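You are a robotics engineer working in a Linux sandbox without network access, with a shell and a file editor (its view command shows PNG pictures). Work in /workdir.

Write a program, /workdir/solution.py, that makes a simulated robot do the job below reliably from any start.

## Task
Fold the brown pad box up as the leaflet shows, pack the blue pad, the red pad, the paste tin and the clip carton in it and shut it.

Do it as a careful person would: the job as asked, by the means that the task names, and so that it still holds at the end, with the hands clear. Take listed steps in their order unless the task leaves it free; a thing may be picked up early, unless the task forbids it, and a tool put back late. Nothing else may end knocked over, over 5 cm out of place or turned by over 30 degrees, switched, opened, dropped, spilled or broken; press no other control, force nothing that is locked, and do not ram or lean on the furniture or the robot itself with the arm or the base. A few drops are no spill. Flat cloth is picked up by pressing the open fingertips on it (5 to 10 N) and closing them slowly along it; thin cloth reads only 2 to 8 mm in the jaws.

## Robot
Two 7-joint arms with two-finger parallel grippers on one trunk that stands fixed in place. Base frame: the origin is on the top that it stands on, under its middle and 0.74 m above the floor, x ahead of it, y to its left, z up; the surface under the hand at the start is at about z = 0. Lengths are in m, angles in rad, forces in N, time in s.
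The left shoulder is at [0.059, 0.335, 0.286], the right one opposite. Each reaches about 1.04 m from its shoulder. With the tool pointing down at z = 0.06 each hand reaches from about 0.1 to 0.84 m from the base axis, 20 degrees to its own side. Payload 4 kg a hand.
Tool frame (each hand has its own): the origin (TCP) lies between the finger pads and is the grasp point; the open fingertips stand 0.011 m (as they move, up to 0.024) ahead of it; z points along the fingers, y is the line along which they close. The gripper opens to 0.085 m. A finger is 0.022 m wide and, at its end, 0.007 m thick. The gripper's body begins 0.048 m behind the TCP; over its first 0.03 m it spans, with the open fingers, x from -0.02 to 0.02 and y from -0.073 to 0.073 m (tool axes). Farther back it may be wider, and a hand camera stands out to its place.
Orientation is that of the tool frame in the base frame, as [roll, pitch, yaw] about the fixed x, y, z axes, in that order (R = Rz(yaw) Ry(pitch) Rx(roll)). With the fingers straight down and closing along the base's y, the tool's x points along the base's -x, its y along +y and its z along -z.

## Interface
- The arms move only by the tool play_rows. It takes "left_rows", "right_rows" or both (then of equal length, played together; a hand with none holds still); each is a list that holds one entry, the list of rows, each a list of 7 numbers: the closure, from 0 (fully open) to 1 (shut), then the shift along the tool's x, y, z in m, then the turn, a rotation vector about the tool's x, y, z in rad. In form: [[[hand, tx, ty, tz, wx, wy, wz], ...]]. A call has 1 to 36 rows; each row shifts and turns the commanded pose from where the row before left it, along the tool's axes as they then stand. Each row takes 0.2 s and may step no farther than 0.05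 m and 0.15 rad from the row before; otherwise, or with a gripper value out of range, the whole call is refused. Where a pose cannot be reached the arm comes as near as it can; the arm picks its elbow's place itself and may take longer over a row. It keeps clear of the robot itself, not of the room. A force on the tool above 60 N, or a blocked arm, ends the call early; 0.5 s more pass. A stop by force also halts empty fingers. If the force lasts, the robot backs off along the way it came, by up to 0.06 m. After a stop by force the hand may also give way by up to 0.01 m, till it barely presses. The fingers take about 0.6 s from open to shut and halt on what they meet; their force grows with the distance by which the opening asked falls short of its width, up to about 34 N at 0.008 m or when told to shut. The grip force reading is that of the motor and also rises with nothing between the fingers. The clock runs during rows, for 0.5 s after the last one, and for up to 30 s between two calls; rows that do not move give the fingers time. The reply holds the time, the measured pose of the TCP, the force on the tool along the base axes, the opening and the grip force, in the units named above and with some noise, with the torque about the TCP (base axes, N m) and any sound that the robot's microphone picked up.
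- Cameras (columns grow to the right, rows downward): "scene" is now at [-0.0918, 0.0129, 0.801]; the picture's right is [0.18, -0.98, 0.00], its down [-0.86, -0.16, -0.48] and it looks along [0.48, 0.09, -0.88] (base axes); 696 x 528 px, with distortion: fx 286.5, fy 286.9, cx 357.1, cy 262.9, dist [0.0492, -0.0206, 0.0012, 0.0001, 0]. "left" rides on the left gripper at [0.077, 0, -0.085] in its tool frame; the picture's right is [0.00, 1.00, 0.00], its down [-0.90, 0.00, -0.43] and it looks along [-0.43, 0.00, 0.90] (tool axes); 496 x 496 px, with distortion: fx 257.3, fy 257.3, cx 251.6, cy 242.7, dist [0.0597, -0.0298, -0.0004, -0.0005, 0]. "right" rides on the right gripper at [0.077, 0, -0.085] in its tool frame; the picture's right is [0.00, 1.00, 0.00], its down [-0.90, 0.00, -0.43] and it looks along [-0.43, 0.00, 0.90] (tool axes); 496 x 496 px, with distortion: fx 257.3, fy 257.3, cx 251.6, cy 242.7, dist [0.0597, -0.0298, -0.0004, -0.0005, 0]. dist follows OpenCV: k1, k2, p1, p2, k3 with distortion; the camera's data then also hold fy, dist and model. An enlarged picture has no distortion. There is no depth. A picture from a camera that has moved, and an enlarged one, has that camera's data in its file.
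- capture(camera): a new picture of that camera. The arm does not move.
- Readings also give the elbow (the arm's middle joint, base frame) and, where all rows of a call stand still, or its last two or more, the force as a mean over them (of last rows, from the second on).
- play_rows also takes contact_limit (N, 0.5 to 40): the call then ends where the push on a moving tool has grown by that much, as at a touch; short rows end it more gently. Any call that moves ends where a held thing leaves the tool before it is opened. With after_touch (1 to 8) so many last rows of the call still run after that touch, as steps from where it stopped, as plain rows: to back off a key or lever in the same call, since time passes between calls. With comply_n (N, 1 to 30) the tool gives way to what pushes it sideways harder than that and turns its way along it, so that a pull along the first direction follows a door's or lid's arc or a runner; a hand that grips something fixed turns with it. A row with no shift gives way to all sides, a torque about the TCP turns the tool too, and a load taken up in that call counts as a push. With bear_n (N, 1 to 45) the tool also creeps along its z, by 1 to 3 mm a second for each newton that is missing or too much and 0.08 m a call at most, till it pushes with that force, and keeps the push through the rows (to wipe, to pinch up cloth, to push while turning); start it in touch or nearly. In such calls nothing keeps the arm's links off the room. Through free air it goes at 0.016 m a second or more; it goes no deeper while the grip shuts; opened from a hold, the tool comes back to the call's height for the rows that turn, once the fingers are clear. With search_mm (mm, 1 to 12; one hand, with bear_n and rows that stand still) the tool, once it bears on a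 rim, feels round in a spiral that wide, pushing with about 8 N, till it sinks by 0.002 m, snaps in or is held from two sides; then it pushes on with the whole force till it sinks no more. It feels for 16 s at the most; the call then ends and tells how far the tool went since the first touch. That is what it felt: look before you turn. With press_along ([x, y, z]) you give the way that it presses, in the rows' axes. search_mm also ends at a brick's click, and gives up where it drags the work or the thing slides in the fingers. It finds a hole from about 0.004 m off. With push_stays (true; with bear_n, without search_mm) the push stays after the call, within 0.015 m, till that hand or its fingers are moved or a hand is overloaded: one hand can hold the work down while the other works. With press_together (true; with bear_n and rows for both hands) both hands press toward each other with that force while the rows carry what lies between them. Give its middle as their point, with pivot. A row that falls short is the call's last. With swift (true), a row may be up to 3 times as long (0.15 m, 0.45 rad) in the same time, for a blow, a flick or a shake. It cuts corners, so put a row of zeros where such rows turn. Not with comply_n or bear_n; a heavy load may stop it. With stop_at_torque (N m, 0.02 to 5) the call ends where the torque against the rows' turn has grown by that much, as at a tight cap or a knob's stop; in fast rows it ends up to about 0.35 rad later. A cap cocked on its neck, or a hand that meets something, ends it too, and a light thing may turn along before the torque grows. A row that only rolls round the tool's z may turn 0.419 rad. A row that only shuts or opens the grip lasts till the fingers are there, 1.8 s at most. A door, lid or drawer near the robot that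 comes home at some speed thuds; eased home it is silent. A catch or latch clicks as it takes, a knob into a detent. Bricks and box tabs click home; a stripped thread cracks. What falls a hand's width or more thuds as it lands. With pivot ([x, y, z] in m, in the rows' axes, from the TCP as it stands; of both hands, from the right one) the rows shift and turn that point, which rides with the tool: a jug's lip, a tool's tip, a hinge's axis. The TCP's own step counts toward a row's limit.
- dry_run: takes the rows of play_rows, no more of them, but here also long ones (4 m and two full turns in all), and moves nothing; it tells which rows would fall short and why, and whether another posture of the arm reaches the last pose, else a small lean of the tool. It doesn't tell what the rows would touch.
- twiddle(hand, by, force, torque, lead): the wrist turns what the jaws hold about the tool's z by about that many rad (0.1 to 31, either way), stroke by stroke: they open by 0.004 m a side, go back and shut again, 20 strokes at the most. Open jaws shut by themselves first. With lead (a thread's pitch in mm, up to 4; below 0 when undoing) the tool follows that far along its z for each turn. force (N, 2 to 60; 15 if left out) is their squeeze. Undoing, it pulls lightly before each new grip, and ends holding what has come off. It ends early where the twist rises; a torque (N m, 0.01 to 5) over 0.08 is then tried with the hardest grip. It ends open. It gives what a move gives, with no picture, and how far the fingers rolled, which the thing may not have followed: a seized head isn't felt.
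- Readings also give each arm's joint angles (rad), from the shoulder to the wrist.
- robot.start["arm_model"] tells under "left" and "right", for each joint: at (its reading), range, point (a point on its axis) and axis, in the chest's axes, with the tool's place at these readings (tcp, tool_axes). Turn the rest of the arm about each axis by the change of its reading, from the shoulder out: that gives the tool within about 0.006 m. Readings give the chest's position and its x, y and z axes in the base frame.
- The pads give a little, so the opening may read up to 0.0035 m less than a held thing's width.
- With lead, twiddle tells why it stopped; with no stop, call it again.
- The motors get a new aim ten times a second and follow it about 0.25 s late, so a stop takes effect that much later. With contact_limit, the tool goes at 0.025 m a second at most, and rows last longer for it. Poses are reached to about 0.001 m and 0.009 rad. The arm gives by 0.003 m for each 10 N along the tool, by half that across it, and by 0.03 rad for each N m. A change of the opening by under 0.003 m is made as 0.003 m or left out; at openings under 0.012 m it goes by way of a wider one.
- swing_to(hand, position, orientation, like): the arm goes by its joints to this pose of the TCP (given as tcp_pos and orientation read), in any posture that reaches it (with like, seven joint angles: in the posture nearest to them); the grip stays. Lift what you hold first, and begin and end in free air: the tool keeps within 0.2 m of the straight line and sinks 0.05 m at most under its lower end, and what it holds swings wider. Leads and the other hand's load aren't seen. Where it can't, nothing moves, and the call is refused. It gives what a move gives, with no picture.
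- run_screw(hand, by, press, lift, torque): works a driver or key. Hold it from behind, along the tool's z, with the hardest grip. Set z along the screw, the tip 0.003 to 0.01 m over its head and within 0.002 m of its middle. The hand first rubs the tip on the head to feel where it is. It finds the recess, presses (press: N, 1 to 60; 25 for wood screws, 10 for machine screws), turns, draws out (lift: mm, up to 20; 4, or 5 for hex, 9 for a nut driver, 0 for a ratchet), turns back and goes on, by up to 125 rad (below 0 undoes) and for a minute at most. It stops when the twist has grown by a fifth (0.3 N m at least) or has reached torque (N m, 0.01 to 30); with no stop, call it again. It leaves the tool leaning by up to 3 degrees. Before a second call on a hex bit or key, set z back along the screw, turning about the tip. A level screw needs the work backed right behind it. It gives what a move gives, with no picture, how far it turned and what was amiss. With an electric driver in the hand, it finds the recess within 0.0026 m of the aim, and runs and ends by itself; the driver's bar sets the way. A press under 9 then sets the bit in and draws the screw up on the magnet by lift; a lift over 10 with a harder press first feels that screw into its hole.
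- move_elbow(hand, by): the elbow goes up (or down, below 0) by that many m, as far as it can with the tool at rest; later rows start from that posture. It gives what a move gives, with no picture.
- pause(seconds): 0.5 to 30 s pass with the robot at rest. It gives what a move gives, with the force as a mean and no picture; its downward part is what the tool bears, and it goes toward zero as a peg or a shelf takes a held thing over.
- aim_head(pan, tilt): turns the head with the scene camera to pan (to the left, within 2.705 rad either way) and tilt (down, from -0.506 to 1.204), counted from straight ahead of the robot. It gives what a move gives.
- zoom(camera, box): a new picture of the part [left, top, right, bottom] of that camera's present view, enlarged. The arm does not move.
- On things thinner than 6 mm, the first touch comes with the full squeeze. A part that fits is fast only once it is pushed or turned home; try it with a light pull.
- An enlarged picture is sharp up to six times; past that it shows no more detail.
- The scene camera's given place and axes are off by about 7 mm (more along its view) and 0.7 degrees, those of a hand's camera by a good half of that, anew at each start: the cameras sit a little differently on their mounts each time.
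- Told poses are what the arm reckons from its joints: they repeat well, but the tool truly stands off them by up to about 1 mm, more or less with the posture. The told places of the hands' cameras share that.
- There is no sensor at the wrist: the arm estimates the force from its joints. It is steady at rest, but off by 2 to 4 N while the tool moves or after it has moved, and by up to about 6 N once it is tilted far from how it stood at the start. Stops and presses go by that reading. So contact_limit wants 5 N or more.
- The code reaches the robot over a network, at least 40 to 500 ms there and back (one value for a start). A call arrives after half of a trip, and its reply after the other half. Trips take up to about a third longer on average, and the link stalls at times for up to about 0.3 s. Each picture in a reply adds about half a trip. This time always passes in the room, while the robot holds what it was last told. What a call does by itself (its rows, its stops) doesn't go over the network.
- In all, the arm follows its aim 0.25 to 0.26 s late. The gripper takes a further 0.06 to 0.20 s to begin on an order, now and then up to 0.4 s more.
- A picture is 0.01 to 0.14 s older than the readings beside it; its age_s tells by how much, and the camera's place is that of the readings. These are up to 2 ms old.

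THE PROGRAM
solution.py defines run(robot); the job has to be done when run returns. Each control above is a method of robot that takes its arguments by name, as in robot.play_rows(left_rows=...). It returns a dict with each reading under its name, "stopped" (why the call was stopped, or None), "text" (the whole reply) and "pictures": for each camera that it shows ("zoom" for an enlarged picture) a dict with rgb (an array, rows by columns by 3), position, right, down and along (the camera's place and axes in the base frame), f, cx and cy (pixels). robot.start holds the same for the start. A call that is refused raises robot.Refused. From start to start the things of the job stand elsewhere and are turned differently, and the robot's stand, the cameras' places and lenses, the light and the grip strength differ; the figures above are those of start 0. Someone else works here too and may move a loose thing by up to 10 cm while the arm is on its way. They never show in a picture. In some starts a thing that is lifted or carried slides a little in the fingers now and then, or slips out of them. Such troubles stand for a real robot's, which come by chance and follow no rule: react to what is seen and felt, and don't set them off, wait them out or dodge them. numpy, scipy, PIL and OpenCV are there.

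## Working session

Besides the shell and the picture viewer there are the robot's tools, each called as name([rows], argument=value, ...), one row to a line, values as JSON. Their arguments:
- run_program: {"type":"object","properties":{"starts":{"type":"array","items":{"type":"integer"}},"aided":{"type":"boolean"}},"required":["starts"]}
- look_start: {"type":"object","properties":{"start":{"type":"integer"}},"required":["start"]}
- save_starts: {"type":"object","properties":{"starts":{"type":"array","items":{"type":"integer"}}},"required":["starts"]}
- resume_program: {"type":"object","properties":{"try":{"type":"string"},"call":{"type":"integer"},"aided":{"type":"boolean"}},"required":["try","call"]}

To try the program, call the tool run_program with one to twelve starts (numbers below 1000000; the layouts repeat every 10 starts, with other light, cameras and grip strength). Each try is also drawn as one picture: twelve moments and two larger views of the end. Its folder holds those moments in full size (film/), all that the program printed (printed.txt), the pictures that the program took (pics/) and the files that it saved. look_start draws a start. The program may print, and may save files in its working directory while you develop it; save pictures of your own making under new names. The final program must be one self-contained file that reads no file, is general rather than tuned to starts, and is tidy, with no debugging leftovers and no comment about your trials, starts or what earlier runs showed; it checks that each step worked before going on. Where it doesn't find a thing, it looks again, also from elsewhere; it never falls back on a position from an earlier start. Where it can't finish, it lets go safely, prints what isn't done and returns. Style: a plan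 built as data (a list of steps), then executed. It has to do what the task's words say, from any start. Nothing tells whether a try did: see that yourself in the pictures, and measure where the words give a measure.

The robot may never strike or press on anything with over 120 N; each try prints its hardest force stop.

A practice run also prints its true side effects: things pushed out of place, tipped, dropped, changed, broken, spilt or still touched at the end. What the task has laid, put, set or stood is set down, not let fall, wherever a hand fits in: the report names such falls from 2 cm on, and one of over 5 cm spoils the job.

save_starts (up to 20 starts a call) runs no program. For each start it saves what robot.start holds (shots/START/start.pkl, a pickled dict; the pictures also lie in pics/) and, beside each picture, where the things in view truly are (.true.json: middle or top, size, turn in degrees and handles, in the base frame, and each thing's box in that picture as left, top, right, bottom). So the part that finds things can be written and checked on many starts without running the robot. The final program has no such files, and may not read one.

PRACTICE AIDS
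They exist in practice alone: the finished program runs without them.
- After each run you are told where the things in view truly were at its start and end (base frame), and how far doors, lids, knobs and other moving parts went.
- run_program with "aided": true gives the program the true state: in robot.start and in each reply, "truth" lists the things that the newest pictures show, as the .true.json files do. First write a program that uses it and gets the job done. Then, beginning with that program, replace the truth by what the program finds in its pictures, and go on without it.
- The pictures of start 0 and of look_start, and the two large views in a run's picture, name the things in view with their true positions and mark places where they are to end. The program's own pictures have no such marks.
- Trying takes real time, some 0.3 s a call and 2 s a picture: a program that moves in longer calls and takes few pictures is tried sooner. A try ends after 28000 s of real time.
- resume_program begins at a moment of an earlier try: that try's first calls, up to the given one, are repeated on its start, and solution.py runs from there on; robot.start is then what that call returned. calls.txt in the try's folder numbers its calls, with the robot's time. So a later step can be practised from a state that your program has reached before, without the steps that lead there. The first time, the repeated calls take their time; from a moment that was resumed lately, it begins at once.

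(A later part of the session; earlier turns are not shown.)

View /workdir/runs/002_start6/film.png

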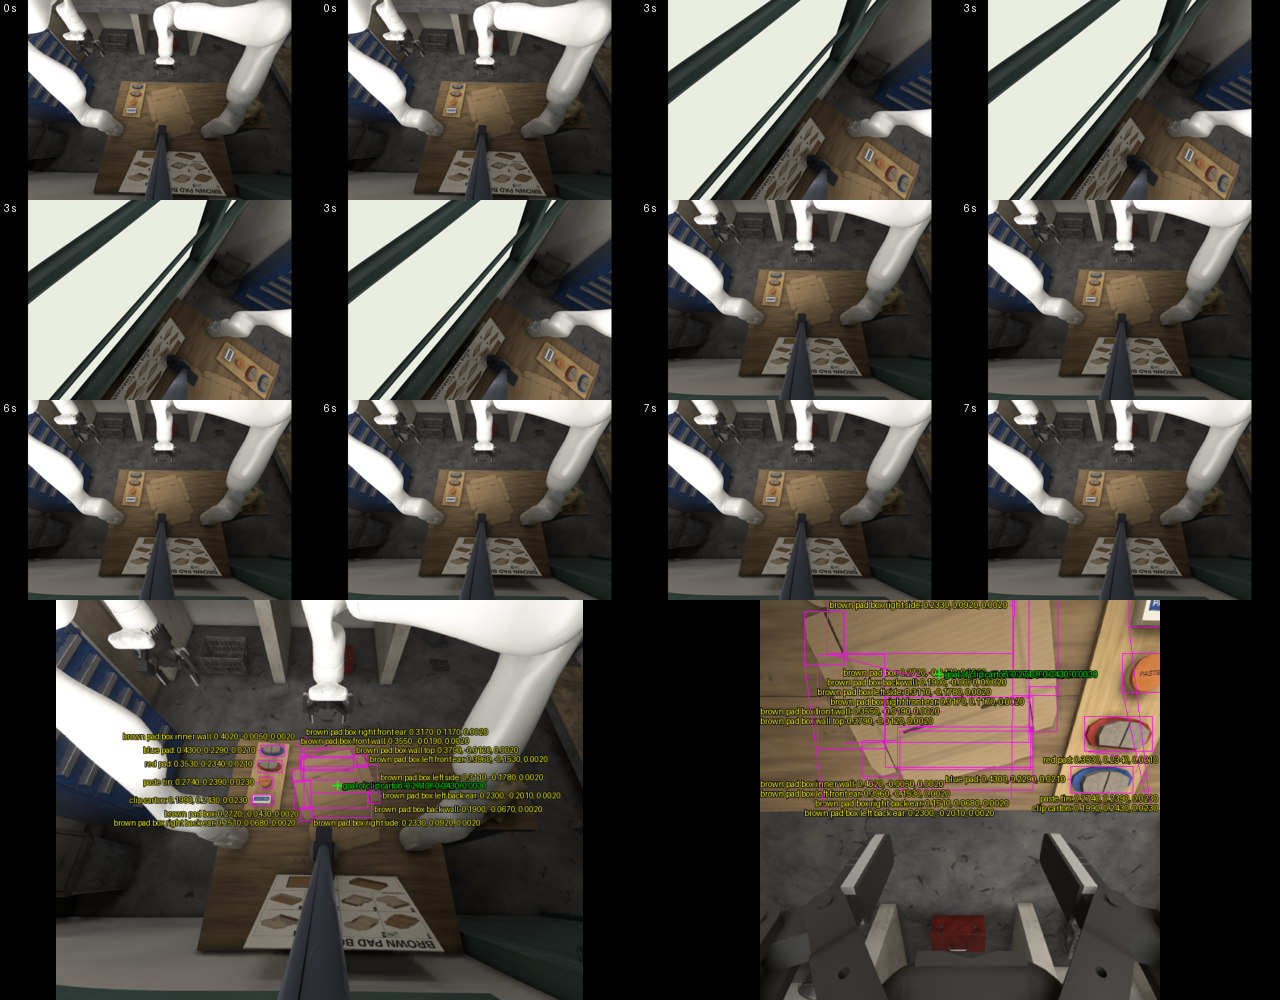

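View /workdir/runs/002_start6/pics/005_zoom.png

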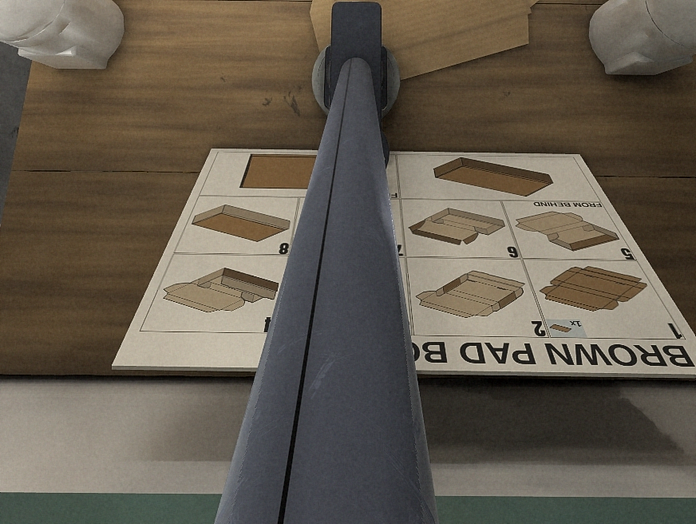

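View /workdir/runs/002_start6/pics/006_zoom.png

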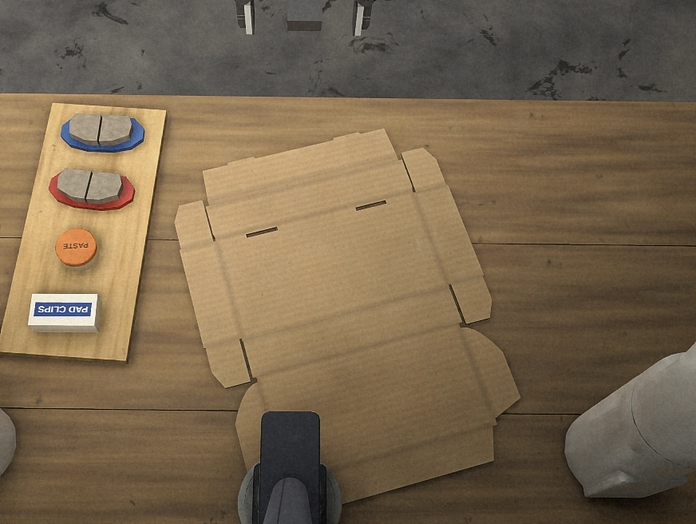

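View /workdir/runs/002_start6/pics/007_zoom.png

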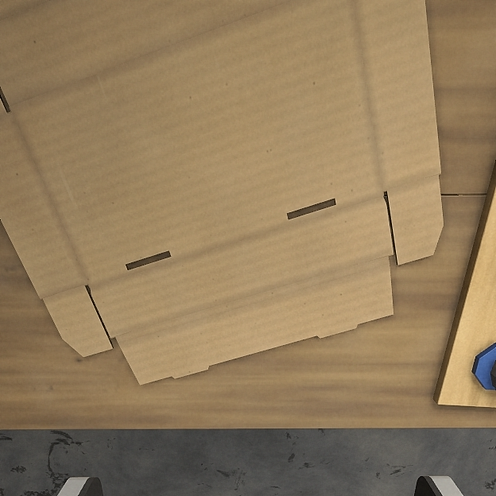

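```bash
cd /workdir; cat > solution.py <<'EOF'
import numpy as np, cv2
def run(robot):
    for t in robot.start['truth']['things'] if isinstance(robot.start['truth'],dict) else robot.start['truth']: print(t)
    r = robot.aim_head(pan=2.4, tilt=1.2)
    r = robot.capture(camera='scene')
    for t in r['truth']: print(t)
    r = robot.aim_head(pan=1.2, tilt=1.2)
    r = robot.capture(camera='scene')
    r = robot.aim_head(pan=-2.4, tilt=1.2)
    r = robot.capture(camera='scene')
    for t in r['truth']: print(t)
EOF
```

```text
(no output)
```

run_program(starts=[8], aided=true)

```text
start 8: the program ran to its end; ended at 9 s after 6 calls; force stops 0; side effects: none; picture: runs/003_start8/film.png
truly, at the start (base frame, m): brown pad box middle [0.072, -0.135, 0.002], turned 48.0 degrees; blue pad middle [0.359, -0.025, 0.021], turned 52.0 degrees; brown pad box inside top [0.071, -0.134, 0.003], turned 48.0 degrees; red pad middle [0.3, 0.024, 0.021], turned 47.0 degrees; paste tin middle [0.239, 0.075, 0.023], turned 58.0 degrees; clip carton middle [0.181, 0.123, 0.023], turned 54.0 degrees; pad kit board middle [0.27, 0.05, 0.006], turned 50.0 degrees; brown pad box right front ear middle [0.232, -0.09, 0.002], turned to -0.0 degrees (shut 90.0, open 0.0); brown pad box right side middle [0.167, -0.031, 0.002], turned to 0.0 degrees (shut 90.0, open 0.0); brown pad box right back ear middle [0.104, 0.026, 0.002], turned to 0.0 degrees (shut 90.0, open 0.0); brown pad box inner wall middle [0.172, -0.226, 0.002], turned to -0.0 degrees (shut 90.0, open 0.0)
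truly, at the end (base frame, m): brown pad box middle [0.072, -0.135, 0.002], turned 48.0 degrees; blue pad middle [0.359, -0.025, 0.021], turned 52.0 degrees; brown pad box inside top [0.071, -0.134, 0.003], turned 48.0 degrees; red pad middle [0.3, 0.024, 0.021], turned 47.0 degrees; paste tin middle [0.239, 0.075, 0.023], turned 58.0 degrees; pad kit board middle [0.27, 0.05, 0.006], turned 50.0 degrees; brown pad box right front ear middle [0.232, -0.09, 0.002], turned to -0.0 degrees (shut 90.0, open 0.0); brown pad box right side middle [0.167, -0.031, 0.002], turned to 0.0 degrees (shut 90.0, open 0.0); brown pad box right back ear middle [0.104, 0.026, 0.002], turned to 0.0 degrees (shut 90.0, open 0.0); brown pad box inner wall middle [0.172, -0.226, 0.002], turned to -0.0 degrees (shut 90.0, open 0.0)
truly, parts that move: brown pad box right front ear turns from 90 (shut) to 0 (open) degrees: -0 at the start, -0 to -0 on the way, -0 at the end; brown pad box right side turns from 90 (shut) to 0 (open) degrees: 0 at the start, 0 to 0 on the way, 0 at the end; brown pad box right back ear turns from 90 (shut) to 0 (open) degrees: 0 at the start, 0 to 0 on the way, 0 at the end; brown pad box inner wall turns from 90 (shut) to 0 (open) degrees: -0 at the start, -0 to -0 on the way, -0 at the end
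ear', 'centre': [0.232, -0.09, 0.002], 'handles': [[0.244, -0.107, 0.002]], 'moves': 'turns', 'axis': [-0.67, -0.74, 0.0], 'pivot': [0.212, -0.071, 0.002], 'now': -0.0, 'shut_open': [90.0, 0.0]}
{'name': 'brown pad box right side', 'centre': [0.167, -0.031, 0.002], 'moves': 'turns', 'axis': [0.74, -0.67, 0.0], 'pivot': [0.152, -0.047, 0.002], 'now': 0.0, 'shut_open': [90.0, 0.0]}
{'name': 'brown pad box right back ear', 'centre': [0.104, 0.026, 0.002], 'handles': [[0.088, 0.035, 0.002]], 'moves': 'turns', 'axis': [0.67, 0.74, 0.0], 'pivot': [0.122, 0.01, 0.002], 'now': 0.0, 'shut_open': [90.0, 0.0]}
{'name': 'brown pad box inner wall', 'centre': [0.172, -0.226, 0.002], 'handles': [[0.182, -0.235, 0.002]], 'moves': 'turns', 'axis': [-0.67, -0.74, 0.0], 'pivot': [0.156, -0.212, 0.002], 'now': -0.0, 'shut_open': [90.0, 0.0]}
{'name': 'brown pad box', 'centre': [0.072, -0.135, 0.002], 'size': [0.238, 0.128, 0.003], 'yaw': 48.0, 'tilt': 0, 'foot_top_z': [0.0, 0.003]}
{'name': 'blue pad', 'centre': [0.359, -0.025, 0.021], 'size': [0.098, 0.045, 0.018], 'yaw': 52.0, 'tilt': 0, 'foot_top_z': [0.012, 0.03]}
{'name': 'brown pad box inside', 'top': [0.071, -0.134, 0.003], 'size': [0.211, 0.091], 'yaw': 48.0}
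{'name': 'red pad', 'centre': [0.3, 0.024, 0.021], 'size': [0.098, 0.045, 0.018], 'yaw': 47.0, 'tilt': 0, 'foot_top_z': [0.012, 0.03]}
{'name': 'paste tin', 'centre': [0.239, 0.075, 0.023], 'size': [0.044, 0.044, 0.022], 'yaw': 58.0, 'tilt': 0, 'foot_top_z': [0.012, 0.034]}
{'name': 'pad kit board', 'centre': [0.27, 0.05, 0.006], 'size': [0.14, 0.32, 0.012], 'yaw': 50.0, 'tilt': 0, 'foot_top_z': [0.0, 0.012]}
{'name': 'brown pad box right front ear', 'centre': [0.232, -0.09, 0.002], 'handles': [[0.244, -0.107, 0.002]], 'moves': 'turns', 'axis': [-0.67, -0.74, 0.0], 'pivot': [0.212, -0.071, 0.002], 'now': -0.0, 'shut_open': [90.0, 0.0]}
{'name': 'brown pad box right side', 'centre': [0.167, -0.031, 0.002], 'moves': 'turns', 'axis': [0.74, -0.67, 0.0], 'pivot': [0.152, -0.047, 0.002], 'now': 0.0, 'shut_open': [90.0, 0.0]}
{'name': 'brown pad box right back ear', 'centre': [0.104, 0.026, 0.002], 'handles': [[0.088, 0.035, 0.002]], 'moves': 'turns', 'axis': [0.67, 0.74, 0.0], 'pivot': [0.122, 0.01, 0.002], 'now': 0.0, 'shut_open': [90.0, 0.0]}
{'name': 'brown pad box inner wall', 'centre': [0.172, -0.226, 0.002], 'handles': [[0.182, -0.235, 0.002]], 'moves': 'turns', 'axis': [-0.67, -0.74, 0.0], 'pivot': [0.156, -0.212, 0.002], 'now': -0.0, 'shut_open': [90.0, 0.0]}
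```

```bash
cd /workdir; cat > dev/mont.py <<'EOF'
import sys, cv2, numpy as np
# usage: mont.py out cols scale files...
out=sys.argv[1]; cols=int(sys.argv[2]); sc=float(sys.argv[3]); fs=sys.argv[4:]
ims=[]
for f in fs:
    im=cv2.imread(f); im=cv2.resize(im,None,fx=sc,fy=sc,interpolation=cv2.INTER_AREA if sc<1 else cv2.INTER_CUBIC)
    cv2.putText(im,f.split('/')[-1][:-4],(3,14),0,0.45,(0,255,255),1); ims.append(im)
H=max(i.shape[0] for i in ims); W=max(i.shape[1] for i in ims)
rows=(len(ims)+cols-1)//cols
M=np.zeros((rows*H,cols*W,3),np.uint8)
for k,i in enumerate(ims): M[k//cols*H:k//cols*H+i.shape[0],k%cols*W:k%cols*W+i.shape[1]]=i
cv2.imwrite(out,M)
EOF
python3 dev/mont.py dev/m.png 2 1 runs/003_start8/pics/*_scene.png
```

```text
(no output)
```

View /workdir/dev/m.png

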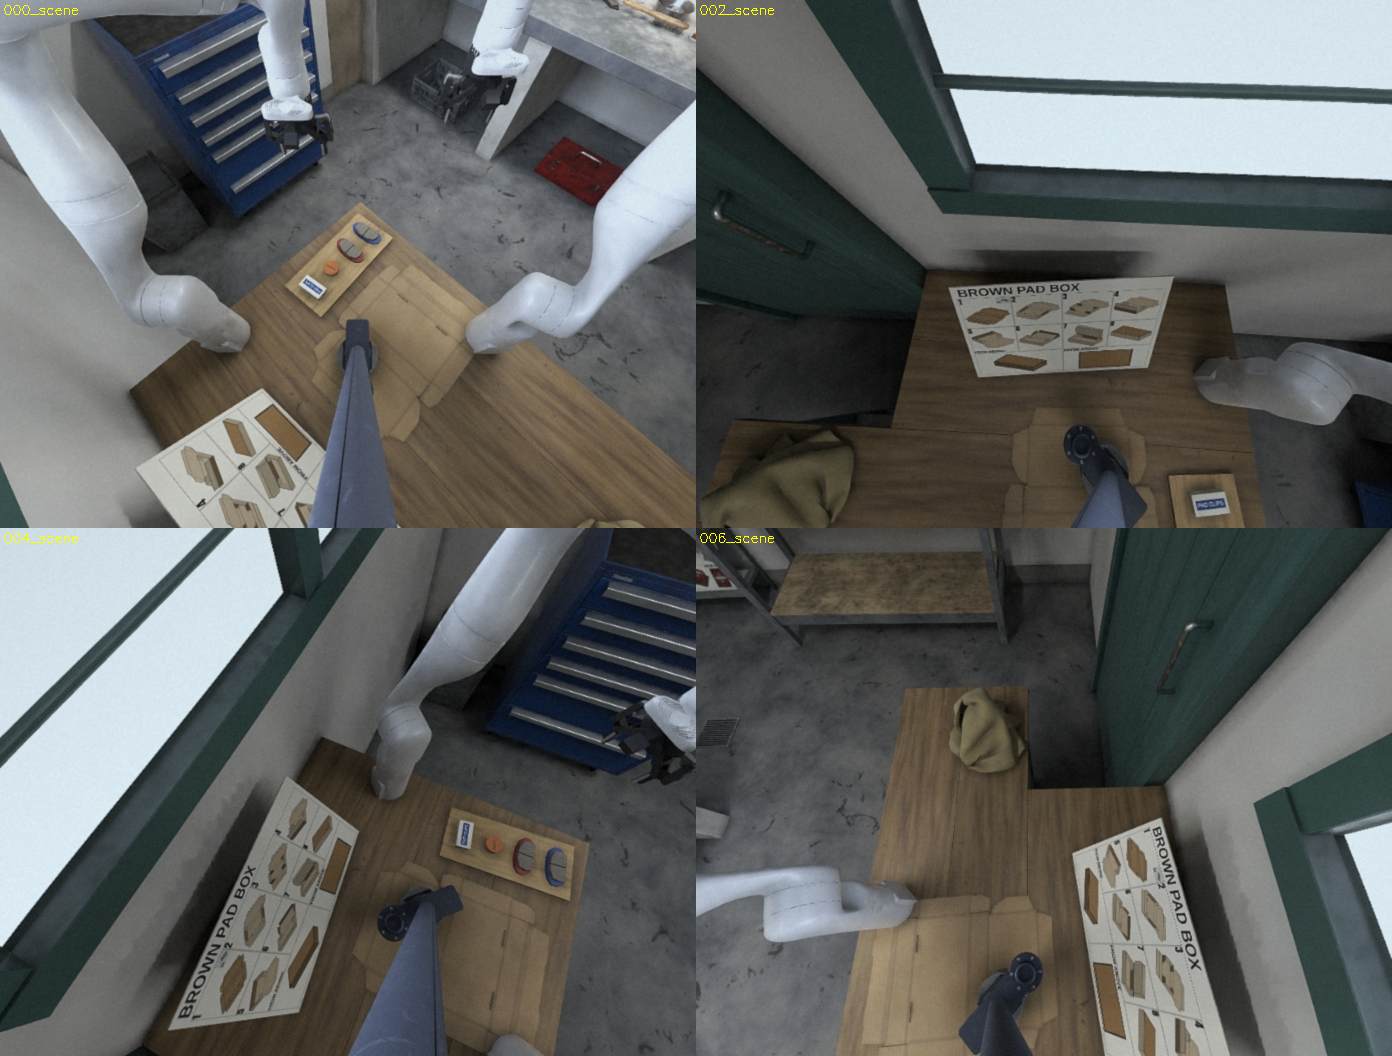

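```bash
cd /workdir; cat > solution.py <<'EOF'
import numpy as np, cv2
def run(robot):
    r = robot.aim_head(pan=2.4, tilt=1.2)
    r = robot.zoom(camera='scene', box=[245, 270, 485, 385])
    r = robot.zoom(camera='scene', box=[255, 285, 370, 360])
    r = robot.zoom(camera='scene', box=[355, 280, 470, 355])
    r = robot.zoom(camera='scene', box=[270, 320, 385, 380])
    r = robot.zoom(camera='scene', box=[350, 315, 465, 380])
EOF
```

```text
(no output)
```

run_program(starts=[8], aided=true)

```text
start 8: the program ran to its end; ended at 3 s after 6 calls; force stops 0; side effects: none; picture: runs/004_start8/film.png
truly, at the start (base frame, m): brown pad box middle [0.072, -0.135, 0.002], turned 48.0 degrees; blue pad middle [0.359, -0.025, 0.021], turned 52.0 degrees; brown pad box inside top [0.071, -0.134, 0.003], turned 48.0 degrees; red pad middle [0.3, 0.024, 0.021], turned 47.0 degrees; paste tin middle [0.239, 0.075, 0.023], turned 58.0 degrees; clip carton middle [0.181, 0.123, 0.023], turned 54.0 degrees; pad kit board middle [0.27, 0.05, 0.006], turned 50.0 degrees; brown pad box right front ear middle [0.232, -0.09, 0.002], turned to -0.0 degrees (shut 90.0, open 0.0); brown pad box right side middle [0.167, -0.031, 0.002], turned to 0.0 degrees (shut 90.0, open 0.0); brown pad box right back ear middle [0.104, 0.026, 0.002], turned to 0.0 degrees (shut 90.0, open 0.0); brown pad box inner wall middle [0.172, -0.226, 0.002], turned to -0.0 degrees (shut 90.0, open 0.0)
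truly, at the end (base frame, m): brown pad box middle [0.072, -0.135, 0.002], turned 48.0 degrees; blue pad middle [0.359, -0.025, 0.021], turned 52.0 degrees; red pad middle [0.3, 0.024, 0.021], turned 47.0 degrees; paste tin middle [0.239, 0.075, 0.023], turned 58.0 degrees; clip carton middle [0.181, 0.123, 0.023], turned 54.0 degrees; pad kit board middle [0.27, 0.05, 0.006], turned 50.0 degrees; brown pad box right front ear middle [0.232, -0.09, 0.002], turned to -0.0 degrees (shut 90.0, open 0.0); brown pad box right side middle [0.167, -0.031, 0.002], turned to 0.0 degrees (shut 90.0, open 0.0); brown pad box right back ear middle [0.104, 0.026, 0.002], turned to 0.0 degrees (shut 90.0, open 0.0); brown pad box inner wall middle [0.172, -0.226, 0.002], turned to -0.0 degrees (shut 90.0, open 0.0)
truly, parts that move: brown pad box right front ear turns from 90 (shut) to 0 (open) degrees: -0 at the start, -0 to -0 on the way, -0 at the end; brown pad box right side turns from 90 (shut) to 0 (open) degrees: 0 at the start, 0 to 0 on the way, 0 at the end; brown pad box right back ear turns from 90 (shut) to 0 (open) degrees: 0 at the start, 0 to 0 on the way, 0 at the end; brown pad box inner wall turns from 90 (shut) to 0 (open) degrees: -0 at the start, -0 to -0 on the way, -0 at the end
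```

```bash
cd /workdir; ls runs/004_start8/pics; python3 dev/mont.py dev/m.png 2 1.15 runs/004_start8/pics/00[3-6]_zoom.png
```

```text
000_left.json
000_left.png
000_right.json
000_right.png
000_scene.json
000_scene.png
002_zoom.json
002_zoom.png
003_zoom.json
003_zoom.png
004_zoom.json
004_zoom.png
005_zoom.json
005_zoom.png
006_zoom.json
006_zoom.png
```

View /workdir/dev/m.png

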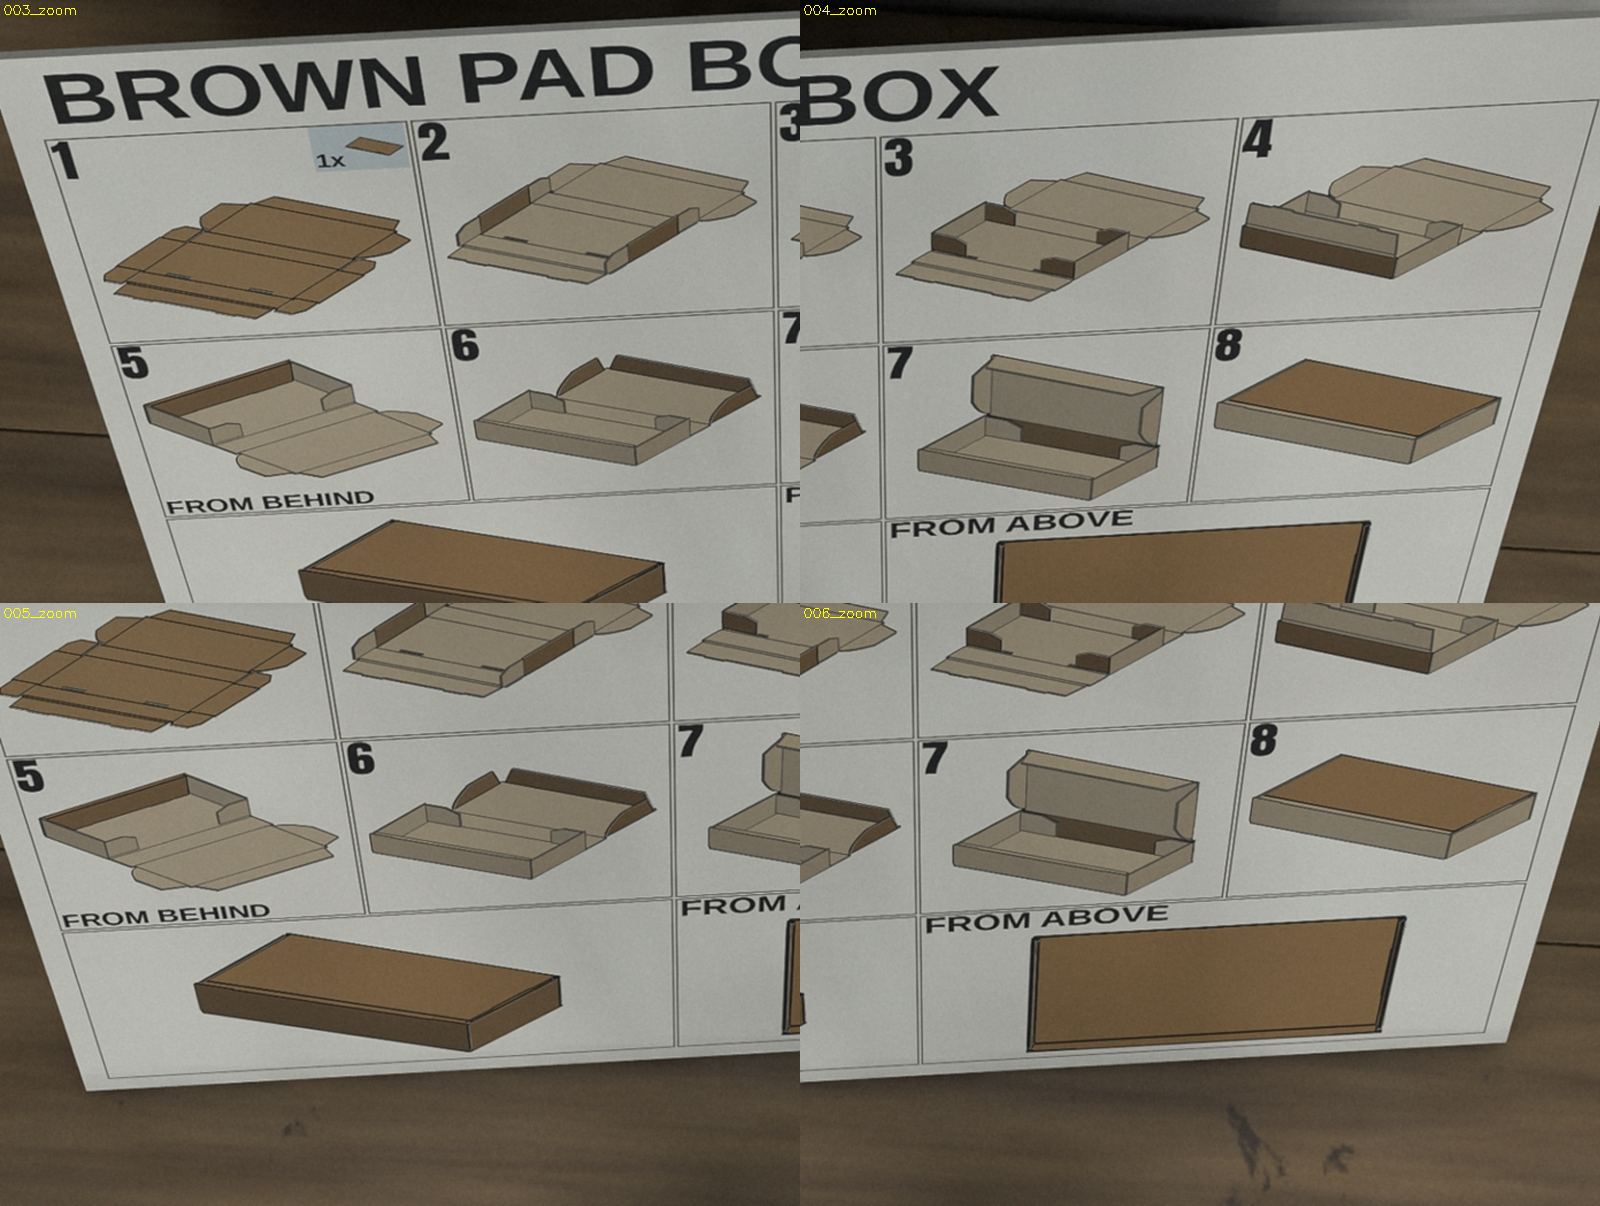

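```bash
cd /workdir; python3 -m pip list 2>/dev/null | head -40; cat > dev/lib0.py <<'EOF'
import numpy as np, cv2, pickle
from scipy.spatial.transform import Rotation as Rot
np.set_printoptions(precision=4, suppress=True, linewidth=160)
def unit(v):
    v=np.asarray(v,float); return v/np.linalg.norm(v)
def rot(axis,a): return Rot.from_rotvec(unit(axis)*a).as_matrix()
def frame(z,y):
    z=unit(z); y=np.asarray(y,float); y=unit(y-z*(y@z)); return np.column_stack([np.cross(y,z),y,z])
def frame_x(z,x):
    z=unit(z); x=np.asarray(x,float); x=unit(x-z*(x@z)); return np.column_stack([x,np.cross(z,x),z])
D=np.deg2rad
class Bot:
    def __init__(s,robot):
        s.r=robot; s.last=robot.start; s.cmd={}; s.grip={}; s.truth={}; s.n=0
        for h in ('left','right'):
            s.cmd[h]=s.pose(h); s.grip[h]=float(np.clip(1-s.last[h+'_gripper_width']/0.0851,0,1))
            if s.grip[h]>0.97: s.grip[h]=1.0
        s.note(robot.start)
    def note(s,r):
        if 'left_tcp_pos' in r: s.last=r
        for t in r.get('truth',[]) or []: s.truth[t['name'].replace('brown pad box ','')]=t
        return r
    def pose(s,h):
        return np.array(s.last[h+'_tcp_pos'],float), Rot.from_euler('xyz',s.last[h+'_orientation']).as_matrix()
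    def force(s,h): return np.array(s.last[h+'_contact_force'])
    def sync(s,h): s.cmd[h]=s.pose(h)
    def play(s,paths,**kw):
        """paths: hand -> list of (p,R,grip), one row each"""
        n=max(len(v) for v in paths.values())
        for k in range(0,n,36):
            args={}
            for h,path in paths.items():
                path=path+[path[-1]]*(n-len(path))
                p,R=s.cmd[h]; rows=[]
                for q,Q,g in path[k:k+36]:
                    rows.append([float(g)]+(R.T@(q-p)).tolist()+Rot.from_matrix(R.T@Q).as_rotvec().tolist()); p,R=q,Q
                s.cmd[h]=(p,R); s.grip[h]=g; args[h+'_rows']=[rows]
            r=s.note(s.r.play_rows(**args,**kw)); s.n+=1
            if r['stopped']:
                print('STOP',r['stopped'])
                for h in paths: s.sync(h)
                break
        return r
    def line(s,h,way,step=0.04,turn=0.14):
        p,R=s.cmd[h]; g=s.grip[h]; out=[]
        for w in way:
            q=p if w[0] is None else np.asarray(w[0],float); Q=R if len(w)<2 or w[1] is None else w[1]; G=g if len(w)<3 else w[2]
            rv=Rot.from_matrix(R.T@Q).as_rotvec()
            n=max(1,int(np.ceil(max(np.linalg.norm(q-p)/step,np.linalg.norm(rv)/turn))))
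            for i in range(1,n+1): out.append((p+(q-p)*i/n,R@Rot.from_rotvec(rv*i/n).as_matrix(),g+(G-g)*i/n))
            p,R,g=q,Q,G
        return out
    def go(s,h,*way,step=0.04,turn=0.14,**kw):
        return s.play({h:s.line(h,way,step,turn)},**kw)
    def err(s,h):
        p,R=s.pose(h); q,Q=s.cmd[h]
        return '%s p%s dp(mm)%s dR %.3f F%s w %.4f'%(h,p,np.round((p-q)*1e3,1),np.linalg.norm(Rot.from_matrix(Q.T@R).as_rotvec()),s.force(h),s.last[h+'_gripper_width'])
    def cap(s,c): return s.note(s.r.capture(camera=c))
    def zoom(s,c,box): return s.note(s.r.zoom(camera=c,box=[int(v) for v in box]))
    def ang(s):
        return ' '.join('%s=%.0f'%(k.replace(' ','_'),t['now']) for k,t in s.truth.items() if 'now' in t)
EOF
cat > dev/e1.py <<'EOF'
def run(robot):
    b=Bot(robot)
    # camera straight down
    def camdown(right):
        right=unit(right); along=np.array([0,0,-1.]); down=np.cross(along,right)
        C=np.column_stack([right,down,along]); T=np.array([[0,1,0],[-0.9027,0,-0.4303],[-0.4303,0,0.9027]]).T
        return C@T.T
    R=camdown([0,1,0])
    p=np.array([0.24,-0.06,0.33])-R@np.array([0.077,0,-0.085])
    r=b.go('right',(p,R)); print(r['text']); print(r.keys(), r['pictures'].keys()); print(b.err('right'))
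    r=b.cap('right')
    for t in r['truth']: print(t)
    b.zoom('right',[100,60,400,360])
    for box in ([100,60,250,210],[250,60,400,210],[100,200,250,350],[250,200,400,350]): b.zoom('right',box)
    # left looks at right gripper from the side
    r=b.go('right',([0.38,-0.05,0.2],frame([0,0,-1],[0,1,0])))
    R=frame_x([0,-1,0],[0,0,1])
    r=b.go('left',([0.38,0.2,0.25],R)); print(b.err('left'))
    b.cap('left')
    r=b.go('right',(None,frame([0,0,-1],[1,0,0]))); print(b.err('right'))
    b.cap('left')
    r=b.go('right',(None,None,1),(None,None,1),(None,None,1),(None,None,1)); print(b.err('right'))
    b.cap('left')
    b.cap('right')
    print(r['text'])
EOF
cat dev/lib0.py dev/e1.py > solution.py
```

```text
(no output)
```

run_program(starts=[4], aided=true)

```text
start 4: the program ran to its end; ended at 20 s after 15 calls; force stops 0; side effects: none; picture: runs/005_start4/film.png
truly, at the start (base frame, m): brown pad box middle [0.264, -0.018, 0.002], turned 92.0 degrees; blue pad middle [0.43, 0.238, 0.021], turned 89.0 degrees; brown pad box inside top [0.262, -0.018, 0.003], turned 92.0 degrees; red pad middle [0.353, 0.242, 0.021], turned 84.0 degrees; paste tin middle [0.274, 0.246, 0.023], turned 95.0 degrees; clip carton middle [0.199, 0.249, 0.023], turned 91.0 degrees; brown pad box inner wall middle [0.399, -0.014, 0.002], turned to -0.0 degrees (shut 90.0, open 0.0); brown pad box wall top middle [0.374, -0.015, 0.002], turned to -0.0 degrees (shut 90.0, open 0.0); brown pad box front wall middle [0.35, -0.015, 0.002], turned to -0.0 degrees (shut 90.0, open 0.0); brown pad box left front ear middle [0.356, -0.156, 0.002], turned to -0.0 degrees (shut 90.0, open 0.0); brown pad box right front ear middle [0.347, 0.125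, 0.002], turned to -0.0 degrees (shut 90.0, open 0.0); brown pad box left side middle [0.268, -0.159, 0.002], turned to 0.0 degrees (shut 90.0, open 0.0); brown pad box right side middle [0.259, 0.122, 0.002], turned to 0.0 degrees (shut 90.0, open 0.0); pad kit board middle [0.314, 0.244, 0.006], turned 87.0 degrees; brown pad box back wall middle [0.178, -0.021, 0.002], turned to -0.0 degrees (shut 90.0, open 0.0); brown pad box left back ear middle [0.183, -0.161, 0.002], turned to 0.0 degrees (shut 90.0, open 0.0)
truly, at the end (base frame, m): brown pad box middle [0.264, -0.018, 0.002], turned 92.0 degrees; blue pad middle [0.43, 0.238, 0.021], turned 89.0 degrees; brown pad box inside top [0.262, -0.018, 0.003], turned 92.0 degrees; red pad middle [0.353, 0.242, 0.021], turned 84.0 degrees; paste tin middle [0.274, 0.246, 0.023], turned 95.0 degrees; clip carton middle [0.199, 0.249, 0.023], turned 91.0 degrees; brown pad box wall top middle [0.374, -0.015, 0.002], turned to -0.0 degrees (shut 90.0, open 0.0); brown pad box inner wall middle [0.399, -0.014, 0.002], turned to -0.0 degrees (shut 90.0, open 0.0); brown pad box front wall middle [0.35, -0.015, 0.002], turned to -0.0 degrees (shut 90.0, open 0.0); brown pad box left front ear middle [0.356, -0.156, 0.002], turned to -0.0 degrees (shut 90.0, open 0.0); brown pad box left side middle [0.268, -0.159, 0.002], turned to 0.0 degrees (shut 90.0, open 0.0); pad kit board middle [0.314, 0.244, 0.006], turned 87.0 degrees; brown pad box right front ear middle [0.347, 0.125, 0.002], turned to -0.0 degrees (shut 90.0, open 0.0); brown pad box back wall middle [0.178, -0.021, 0.002], turned to -0.0 degrees (shut 90.0, open 0.0); brown pad box right side middle [0.259, 0.122, 0.002], turned to 0.0 degrees (shut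 90.0, open 0.0); brown pad box left back ear middle [0.183, -0.161, 0.002], turned to 0.0 degrees (shut 90.0, open 0.0)
truly, parts that move: brown pad box inner wall turns from 90 (shut) to 0 (open) degrees: -0 at the start, -0 to -0 on the way, -0 at the end; brown pad box wall top turns from 90 (shut) to 0 (open) degrees: -0 at the start, -0 to -0 on the way, -0 at the end; brown pad box front wall turns from 90 (shut) to 0 (open) degrees: -0 at the start, -0 to -0 on the way, -0 at the end; brown pad box left front ear turns from 90 (shut) to 0 (open) degrees: -0 at the start, -0 to -0 on the way, -0 at the end; brown pad box right front ear turns from 90 (shut) to 0 (open) degrees: -0 at the start, -0 to -0 on the way, -0 at the end; brown pad box left side turns from 90 (shut) to 0 (open) degrees: 0 at the start, 0 to 0 on the way, 0 at the end; brown pad box right side turns from 90 (shut) to 0 (open) degrees: 0 at the start, 0 to 0 on the way, 0 at the end; brown pad box back wall turns from 90 (shut) to 0 (open) degrees: -0 at the start, -0 to -0 on the way, -0 at the end
371, -0.015, 0.002], 'now': -0.0, 'shut_open': [90.0, 0.0]}
{'name': 'brown pad box left front ear', 'centre': [0.356, -0.156, 0.002], 'handles': [[0.377, -0.146, 0.002]], 'moves': 'turns', 'axis': [0.03, -1.0, 0.0], 'pivot': [0.329, -0.157, 0.002], 'now': -0.0, 'shut_open': [90.0, 0.0]}
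{'name': 'brown pad box inner wall', 'centre': [0.399, -0.014, 0.002], 'handles': [[0.412, -0.013, 0.002]], 'moves': 'turns', 'axis': [0.03, -1.0, 0.0], 'pivot': [0.378, -0.014, 0.002], 'now': -0.0, 'shut_open': [90.0, 0.0]}
{'name': 'brown pad box left back ear', 'centre': [0.183, -0.161, 0.002], 'handles': [[0.165, -0.153, 0.002]], 'moves': 'turns', 'axis': [-0.03, 1.0, 0.0], 'pivot': [0.208, -0.161, 0.002], 'now': 0.0, 'shut_open': [90.0, 0.0]}
{'name': 'brown pad box lid', 'centre': [0.098, -0.024, 0.002], 'moves': 'turns', 'axis': [-0.03, 1.0, 0.0], 'pivot': [0.157, -0.022, 0.002], 'now': -0.0, 'shut_open': [90.0, 0.0]}
{'name': 'brown pad box right side', 'centre': [0.259, 0.122, 0.002], 'moves': 'turns', 'axis': [1.0, 0.03, 0.0], 'pivot': [0.26, 0.101, 0.002], 'now': 0.0, 'shut_open': [90.0, 0.0]}
{'name': 'brown pad box left lid wing', 'centre': [0.099, -0.154, 0.002], 'handles': [[0.09, -0.165, 0.002]], 'moves': 'turns', 'axis': [-1.0, -0.03, 0.0], 'pivot': [0.101, -0.138, 0.002], 'now': 0.0, 'shut_open': [90.0, 0.0]}
left p[0.4032 0.2551 0.2531] dp(mm)[23.2 55.1  3.1] dR 0.482 F[ 1.1 -0.6  0.8] w 0.0851
right p[ 0.3799 -0.0498  0.2   ] dp(mm)[-0.1  0.2  0. ] dR 0.005 F[-0.5  1.1  0.7] w 0.0851
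right p[ 0.38   -0.0497  0.1998] dp(mm)[ 0.   0.3 -0.2] dR 0.003 F[-0.5  1.2  0.7] w 0.0000
t: 18.1
left_tcp_pos: [0.4028, 0.255, 0.2527]
left_orientation: [-2.496, -1.173, -2.497]
left_contact_force: [0.1, -1.1, 1.0]
left_mean force: [0.29, -1.22, 1.0]
left_moment: [0.18, -0.01, -0.26]
left_gripper_width: 0.0851
left_grip_force: 0.1
left_joint angles: [-0.012, 0.822, 0.73, 1.808, -0.963, 2.047, -3.061]
left_elbow: [0.3711, 0.3411, 0.5689]
right_tcp_pos: [0.38, -0.0497, 0.1998]
right_orientation: [3.141, 0.003, 1.571]
right_contact_force: [-0.5, 1.2, 0.7]
right_mean force: [-0.44, 1.15, 0.66]
right_moment: [-0.09, -0.01, 0.03]
right_gripper_width: 0.0
right_grip_force: 22.6
right_joint angles: [0.848, 0.387, 0.18, 1.744, -0.079, 1.019, 0.932]
right_elbow: [0.17, -0.2139, 0.6749]
right joints allow a turn about the tool's z of: [5.061, -3.316]
chest position: [0.0, 0.0001, 0.2858]
chest axes: [[1.0, 0.0, 0.0], [0.0, 1.0, 0.0], [0.0, 0.0, 1.0]]
head pan, tilt: [0.522, 1.079]
```

```bash
cd /workdir; ls runs/005_start4/pics | grep png | tr '\n' ' '; grep -v "^left_\|^right_\|^chest" runs/005_start4/printed.txt | cut -c1-260 | head -30; cat runs/005_start4/calls.txt | tr '\n' ';'
```

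```text
000_left.png 000_right.png 000_scene.png 002_right.png 003_zoom.png 004_zoom.png 005_zoom.png 006_zoom.png 008_zoom.png 012_left.png 014_left.png 017_left.png 018_right.png t: 1.8
right joints allow a turn about the tool's z of: [6.283, -1.92]
head pan, tilt: [0.522, 1.079]
dict_keys(['stopped', 'text', 't', 'left_tcp_pos', 'left_orientation', 'left_contact_force', 'left_moment', 'left_gripper_width', 'left_grip_force', 'left_joint angles', 'left_elbow', 'right_tcp_pos', 'right_orientation', 'right_contact_force', 'right_moment',
right p[ 0.2728 -0.0602  0.2199] dp(mm)[-0.1 -0.2 -0.2] dR 0.002 F[-0.4  1.  -1. ] w 0.0851
{'name': 'brown pad box', 'centre': [0.264, -0.018, 0.002], 'size': [0.238, 0.128, 0.003], 'yaw': 92.0, 'tilt': 0, 'foot_top_z': [0.0, 0.003]}
{'name': 'blue pad', 'centre': [0.43, 0.238, 0.021], 'size': [0.098, 0.045, 0.018], 'yaw': 89.0, 'tilt': 0, 'foot_top_z': [0.012, 0.03]}
{'name': 'brown pad box inside', 'top': [0.262, -0.018, 0.003], 'size': [0.211, 0.091], 'yaw': 92.0}
{'name': 'red pad', 'centre': [0.353, 0.242, 0.021], 'size': [0.098, 0.045, 0.018], 'yaw': 84.0, 'tilt': 0, 'foot_top_z': [0.012, 0.03]}
{'name': 'paste tin', 'centre': [0.274, 0.246, 0.023], 'size': [0.044, 0.044, 0.022], 'yaw': 95.0, 'tilt': 0, 'foot_top_z': [0.012, 0.034]}
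{'name': 'clip carton', 'centre': [0.199, 0.249, 0.023], 'size': [0.07, 0.036, 0.022], 'yaw': 91.0, 'tilt': 0, 'foot_top_z': [0.012, 0.034]}
{'name': 'brown pad box front wall', 'centre': [0.35, -0.015, 0.002], 'moves': 'turns', 'axis': [0.03, -1.0, 0.0], 'pivot': [0.328, -0.016, 0.002], 'now': -0.0, 'shut_open': [90.0, 0.0]}
{'name': 'brown pad box left side', 'centre': [0.268, -0.159, 0.002], 'moves': 'turns', 'axis': [-1.0, -0.03, 0.0], 'pivot': [0.268, -0.137, 0.002], 'now': 0.0, 'shut_open': [90.0, 0.0]}
{'name': 'brown pad box back wall', 'centre': [0.178, -0.021, 0.002], 'moves': 'turns', 'axis': [-0.03, 1.0, 0.0], 'pivot': [0.2, -0.02, 0.002], 'now': -0.0, 'shut_open': [90.0, 0.0]}
{'name': 'brown pad box wall top', 'centre': [0.374, -0.015, 0.002], 'moves': 'turns', 'axis': [0.03, -1.0, 0.0], 'pivot': [0.371, -0.015, 0.002], 'now': -0.0, 'shut_open': [90.0, 0.0]}
{'name': 'brown pad box left front ear', 'centre': [0.356, -0.156, 0.002], 'handles': [[0.377, -0.146, 0.002]], 'moves': 'turns', 'axis': [0.03, -1.0, 0.0], 'pivot': [0.329, -0.157, 0.002], 'now': -0.0, 'shut_open': [90.0, 0.0]}
{'name': 'brown pad box inner wall', 'centre': [0.399, -0.014, 0.002], 'handles': [[0.412, -0.013, 0.002]], 'moves': 'turns', 'axis': [0.03, -1.0, 0.0], 'pivot': [0.378, -0.014, 0.002], 'now': -0.0, 'shut_open': [90.0, 0.0]}
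{'name': 'brown pad box left back ear', 'centre': [0.183, -0.161, 0.002], 'handles': [[0.165, -0.153, 0.002]], 'moves': 'turns', 'axis': [-0.03, 1.0, 0.0], 'pivot': [0.208, -0.161, 0.002], 'now': 0.0, 'shut_open': [90.0, 0.0]}
{'name': 'brown pad box lid', 'centre': [0.098, -0.024, 0.002], 'moves': 'turns', 'axis': [-0.03, 1.0, 0.0], 'pivot': [0.157, -0.022, 0.002], 'now': -0.0, 'shut_open': [90.0, 0.0]}
{'name': 'brown pad box right side', 'centre': [0.259, 0.122, 0.002], 'moves': 'turns', 'axis': [1.0, 0.03, 0.0], 'pivot': [0.26, 0.101, 0.002], 'now': 0.0, 'shut_open': [90.0, 0.0]}
{'name': 'brown pad box left lid wing', 'centre': [0.099, -0.154, 0.002], 'handles': [[0.09, -0.165, 0.002]], 'moves': 'turns', 'axis': [-1.0, -0.03, 0.0], 'pivot': [0.101, -0.138, 0.002], 'now': 0.0, 'shut_open': [90.0, 0.0]}
left p[0.4032 0.2551 0.2531] dp(mm)[23.2 55.1  3.1] dR 0.482 F[ 1.1 -0.6  0.8] w 0.0851
right p[ 0.3799 -0.0498  0.2   ] dp(mm)[-0.1  0.2  0. ] dR 0.005 F[-0.5  1.1  0.7] w 0.0851
right p[ 0.38   -0.0497  0.1998] dp(mm)[ 0.   0.3 -0.2] dR 0.003 F[-0.5  1.2  0.7] w 0.0000
t: 18.1
right joints allow a turn about the tool's z of: [5.061, -3.316]
head pan, tilt: [0.522, 1.079]
1 1.8 s play_rows;2 2.3 s capture;3 3.0 s zoom;4 3.7 s zoom;5 4.4 s zoom;6 5.1 s zoom;7 5.9 s zoom;8 7.9 s play_rows;9 11.2 s play_rows;10 11.6 s capture;11 15.1 s play_rows;12 15.6 s capture;13 18.1 s play_rows;14 18.6 s capture;15 19.2 s capture;
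```

```bash
cd /workdir; P=runs/005_start4/pics; python3 dev/mont.py dev/m.png 3 1 $P/002_right.png $P/003_zoom.png $P/012_left.png $P/014_left.png $P/017_left.png $P/018_right.png
```

```text
(no output)
```

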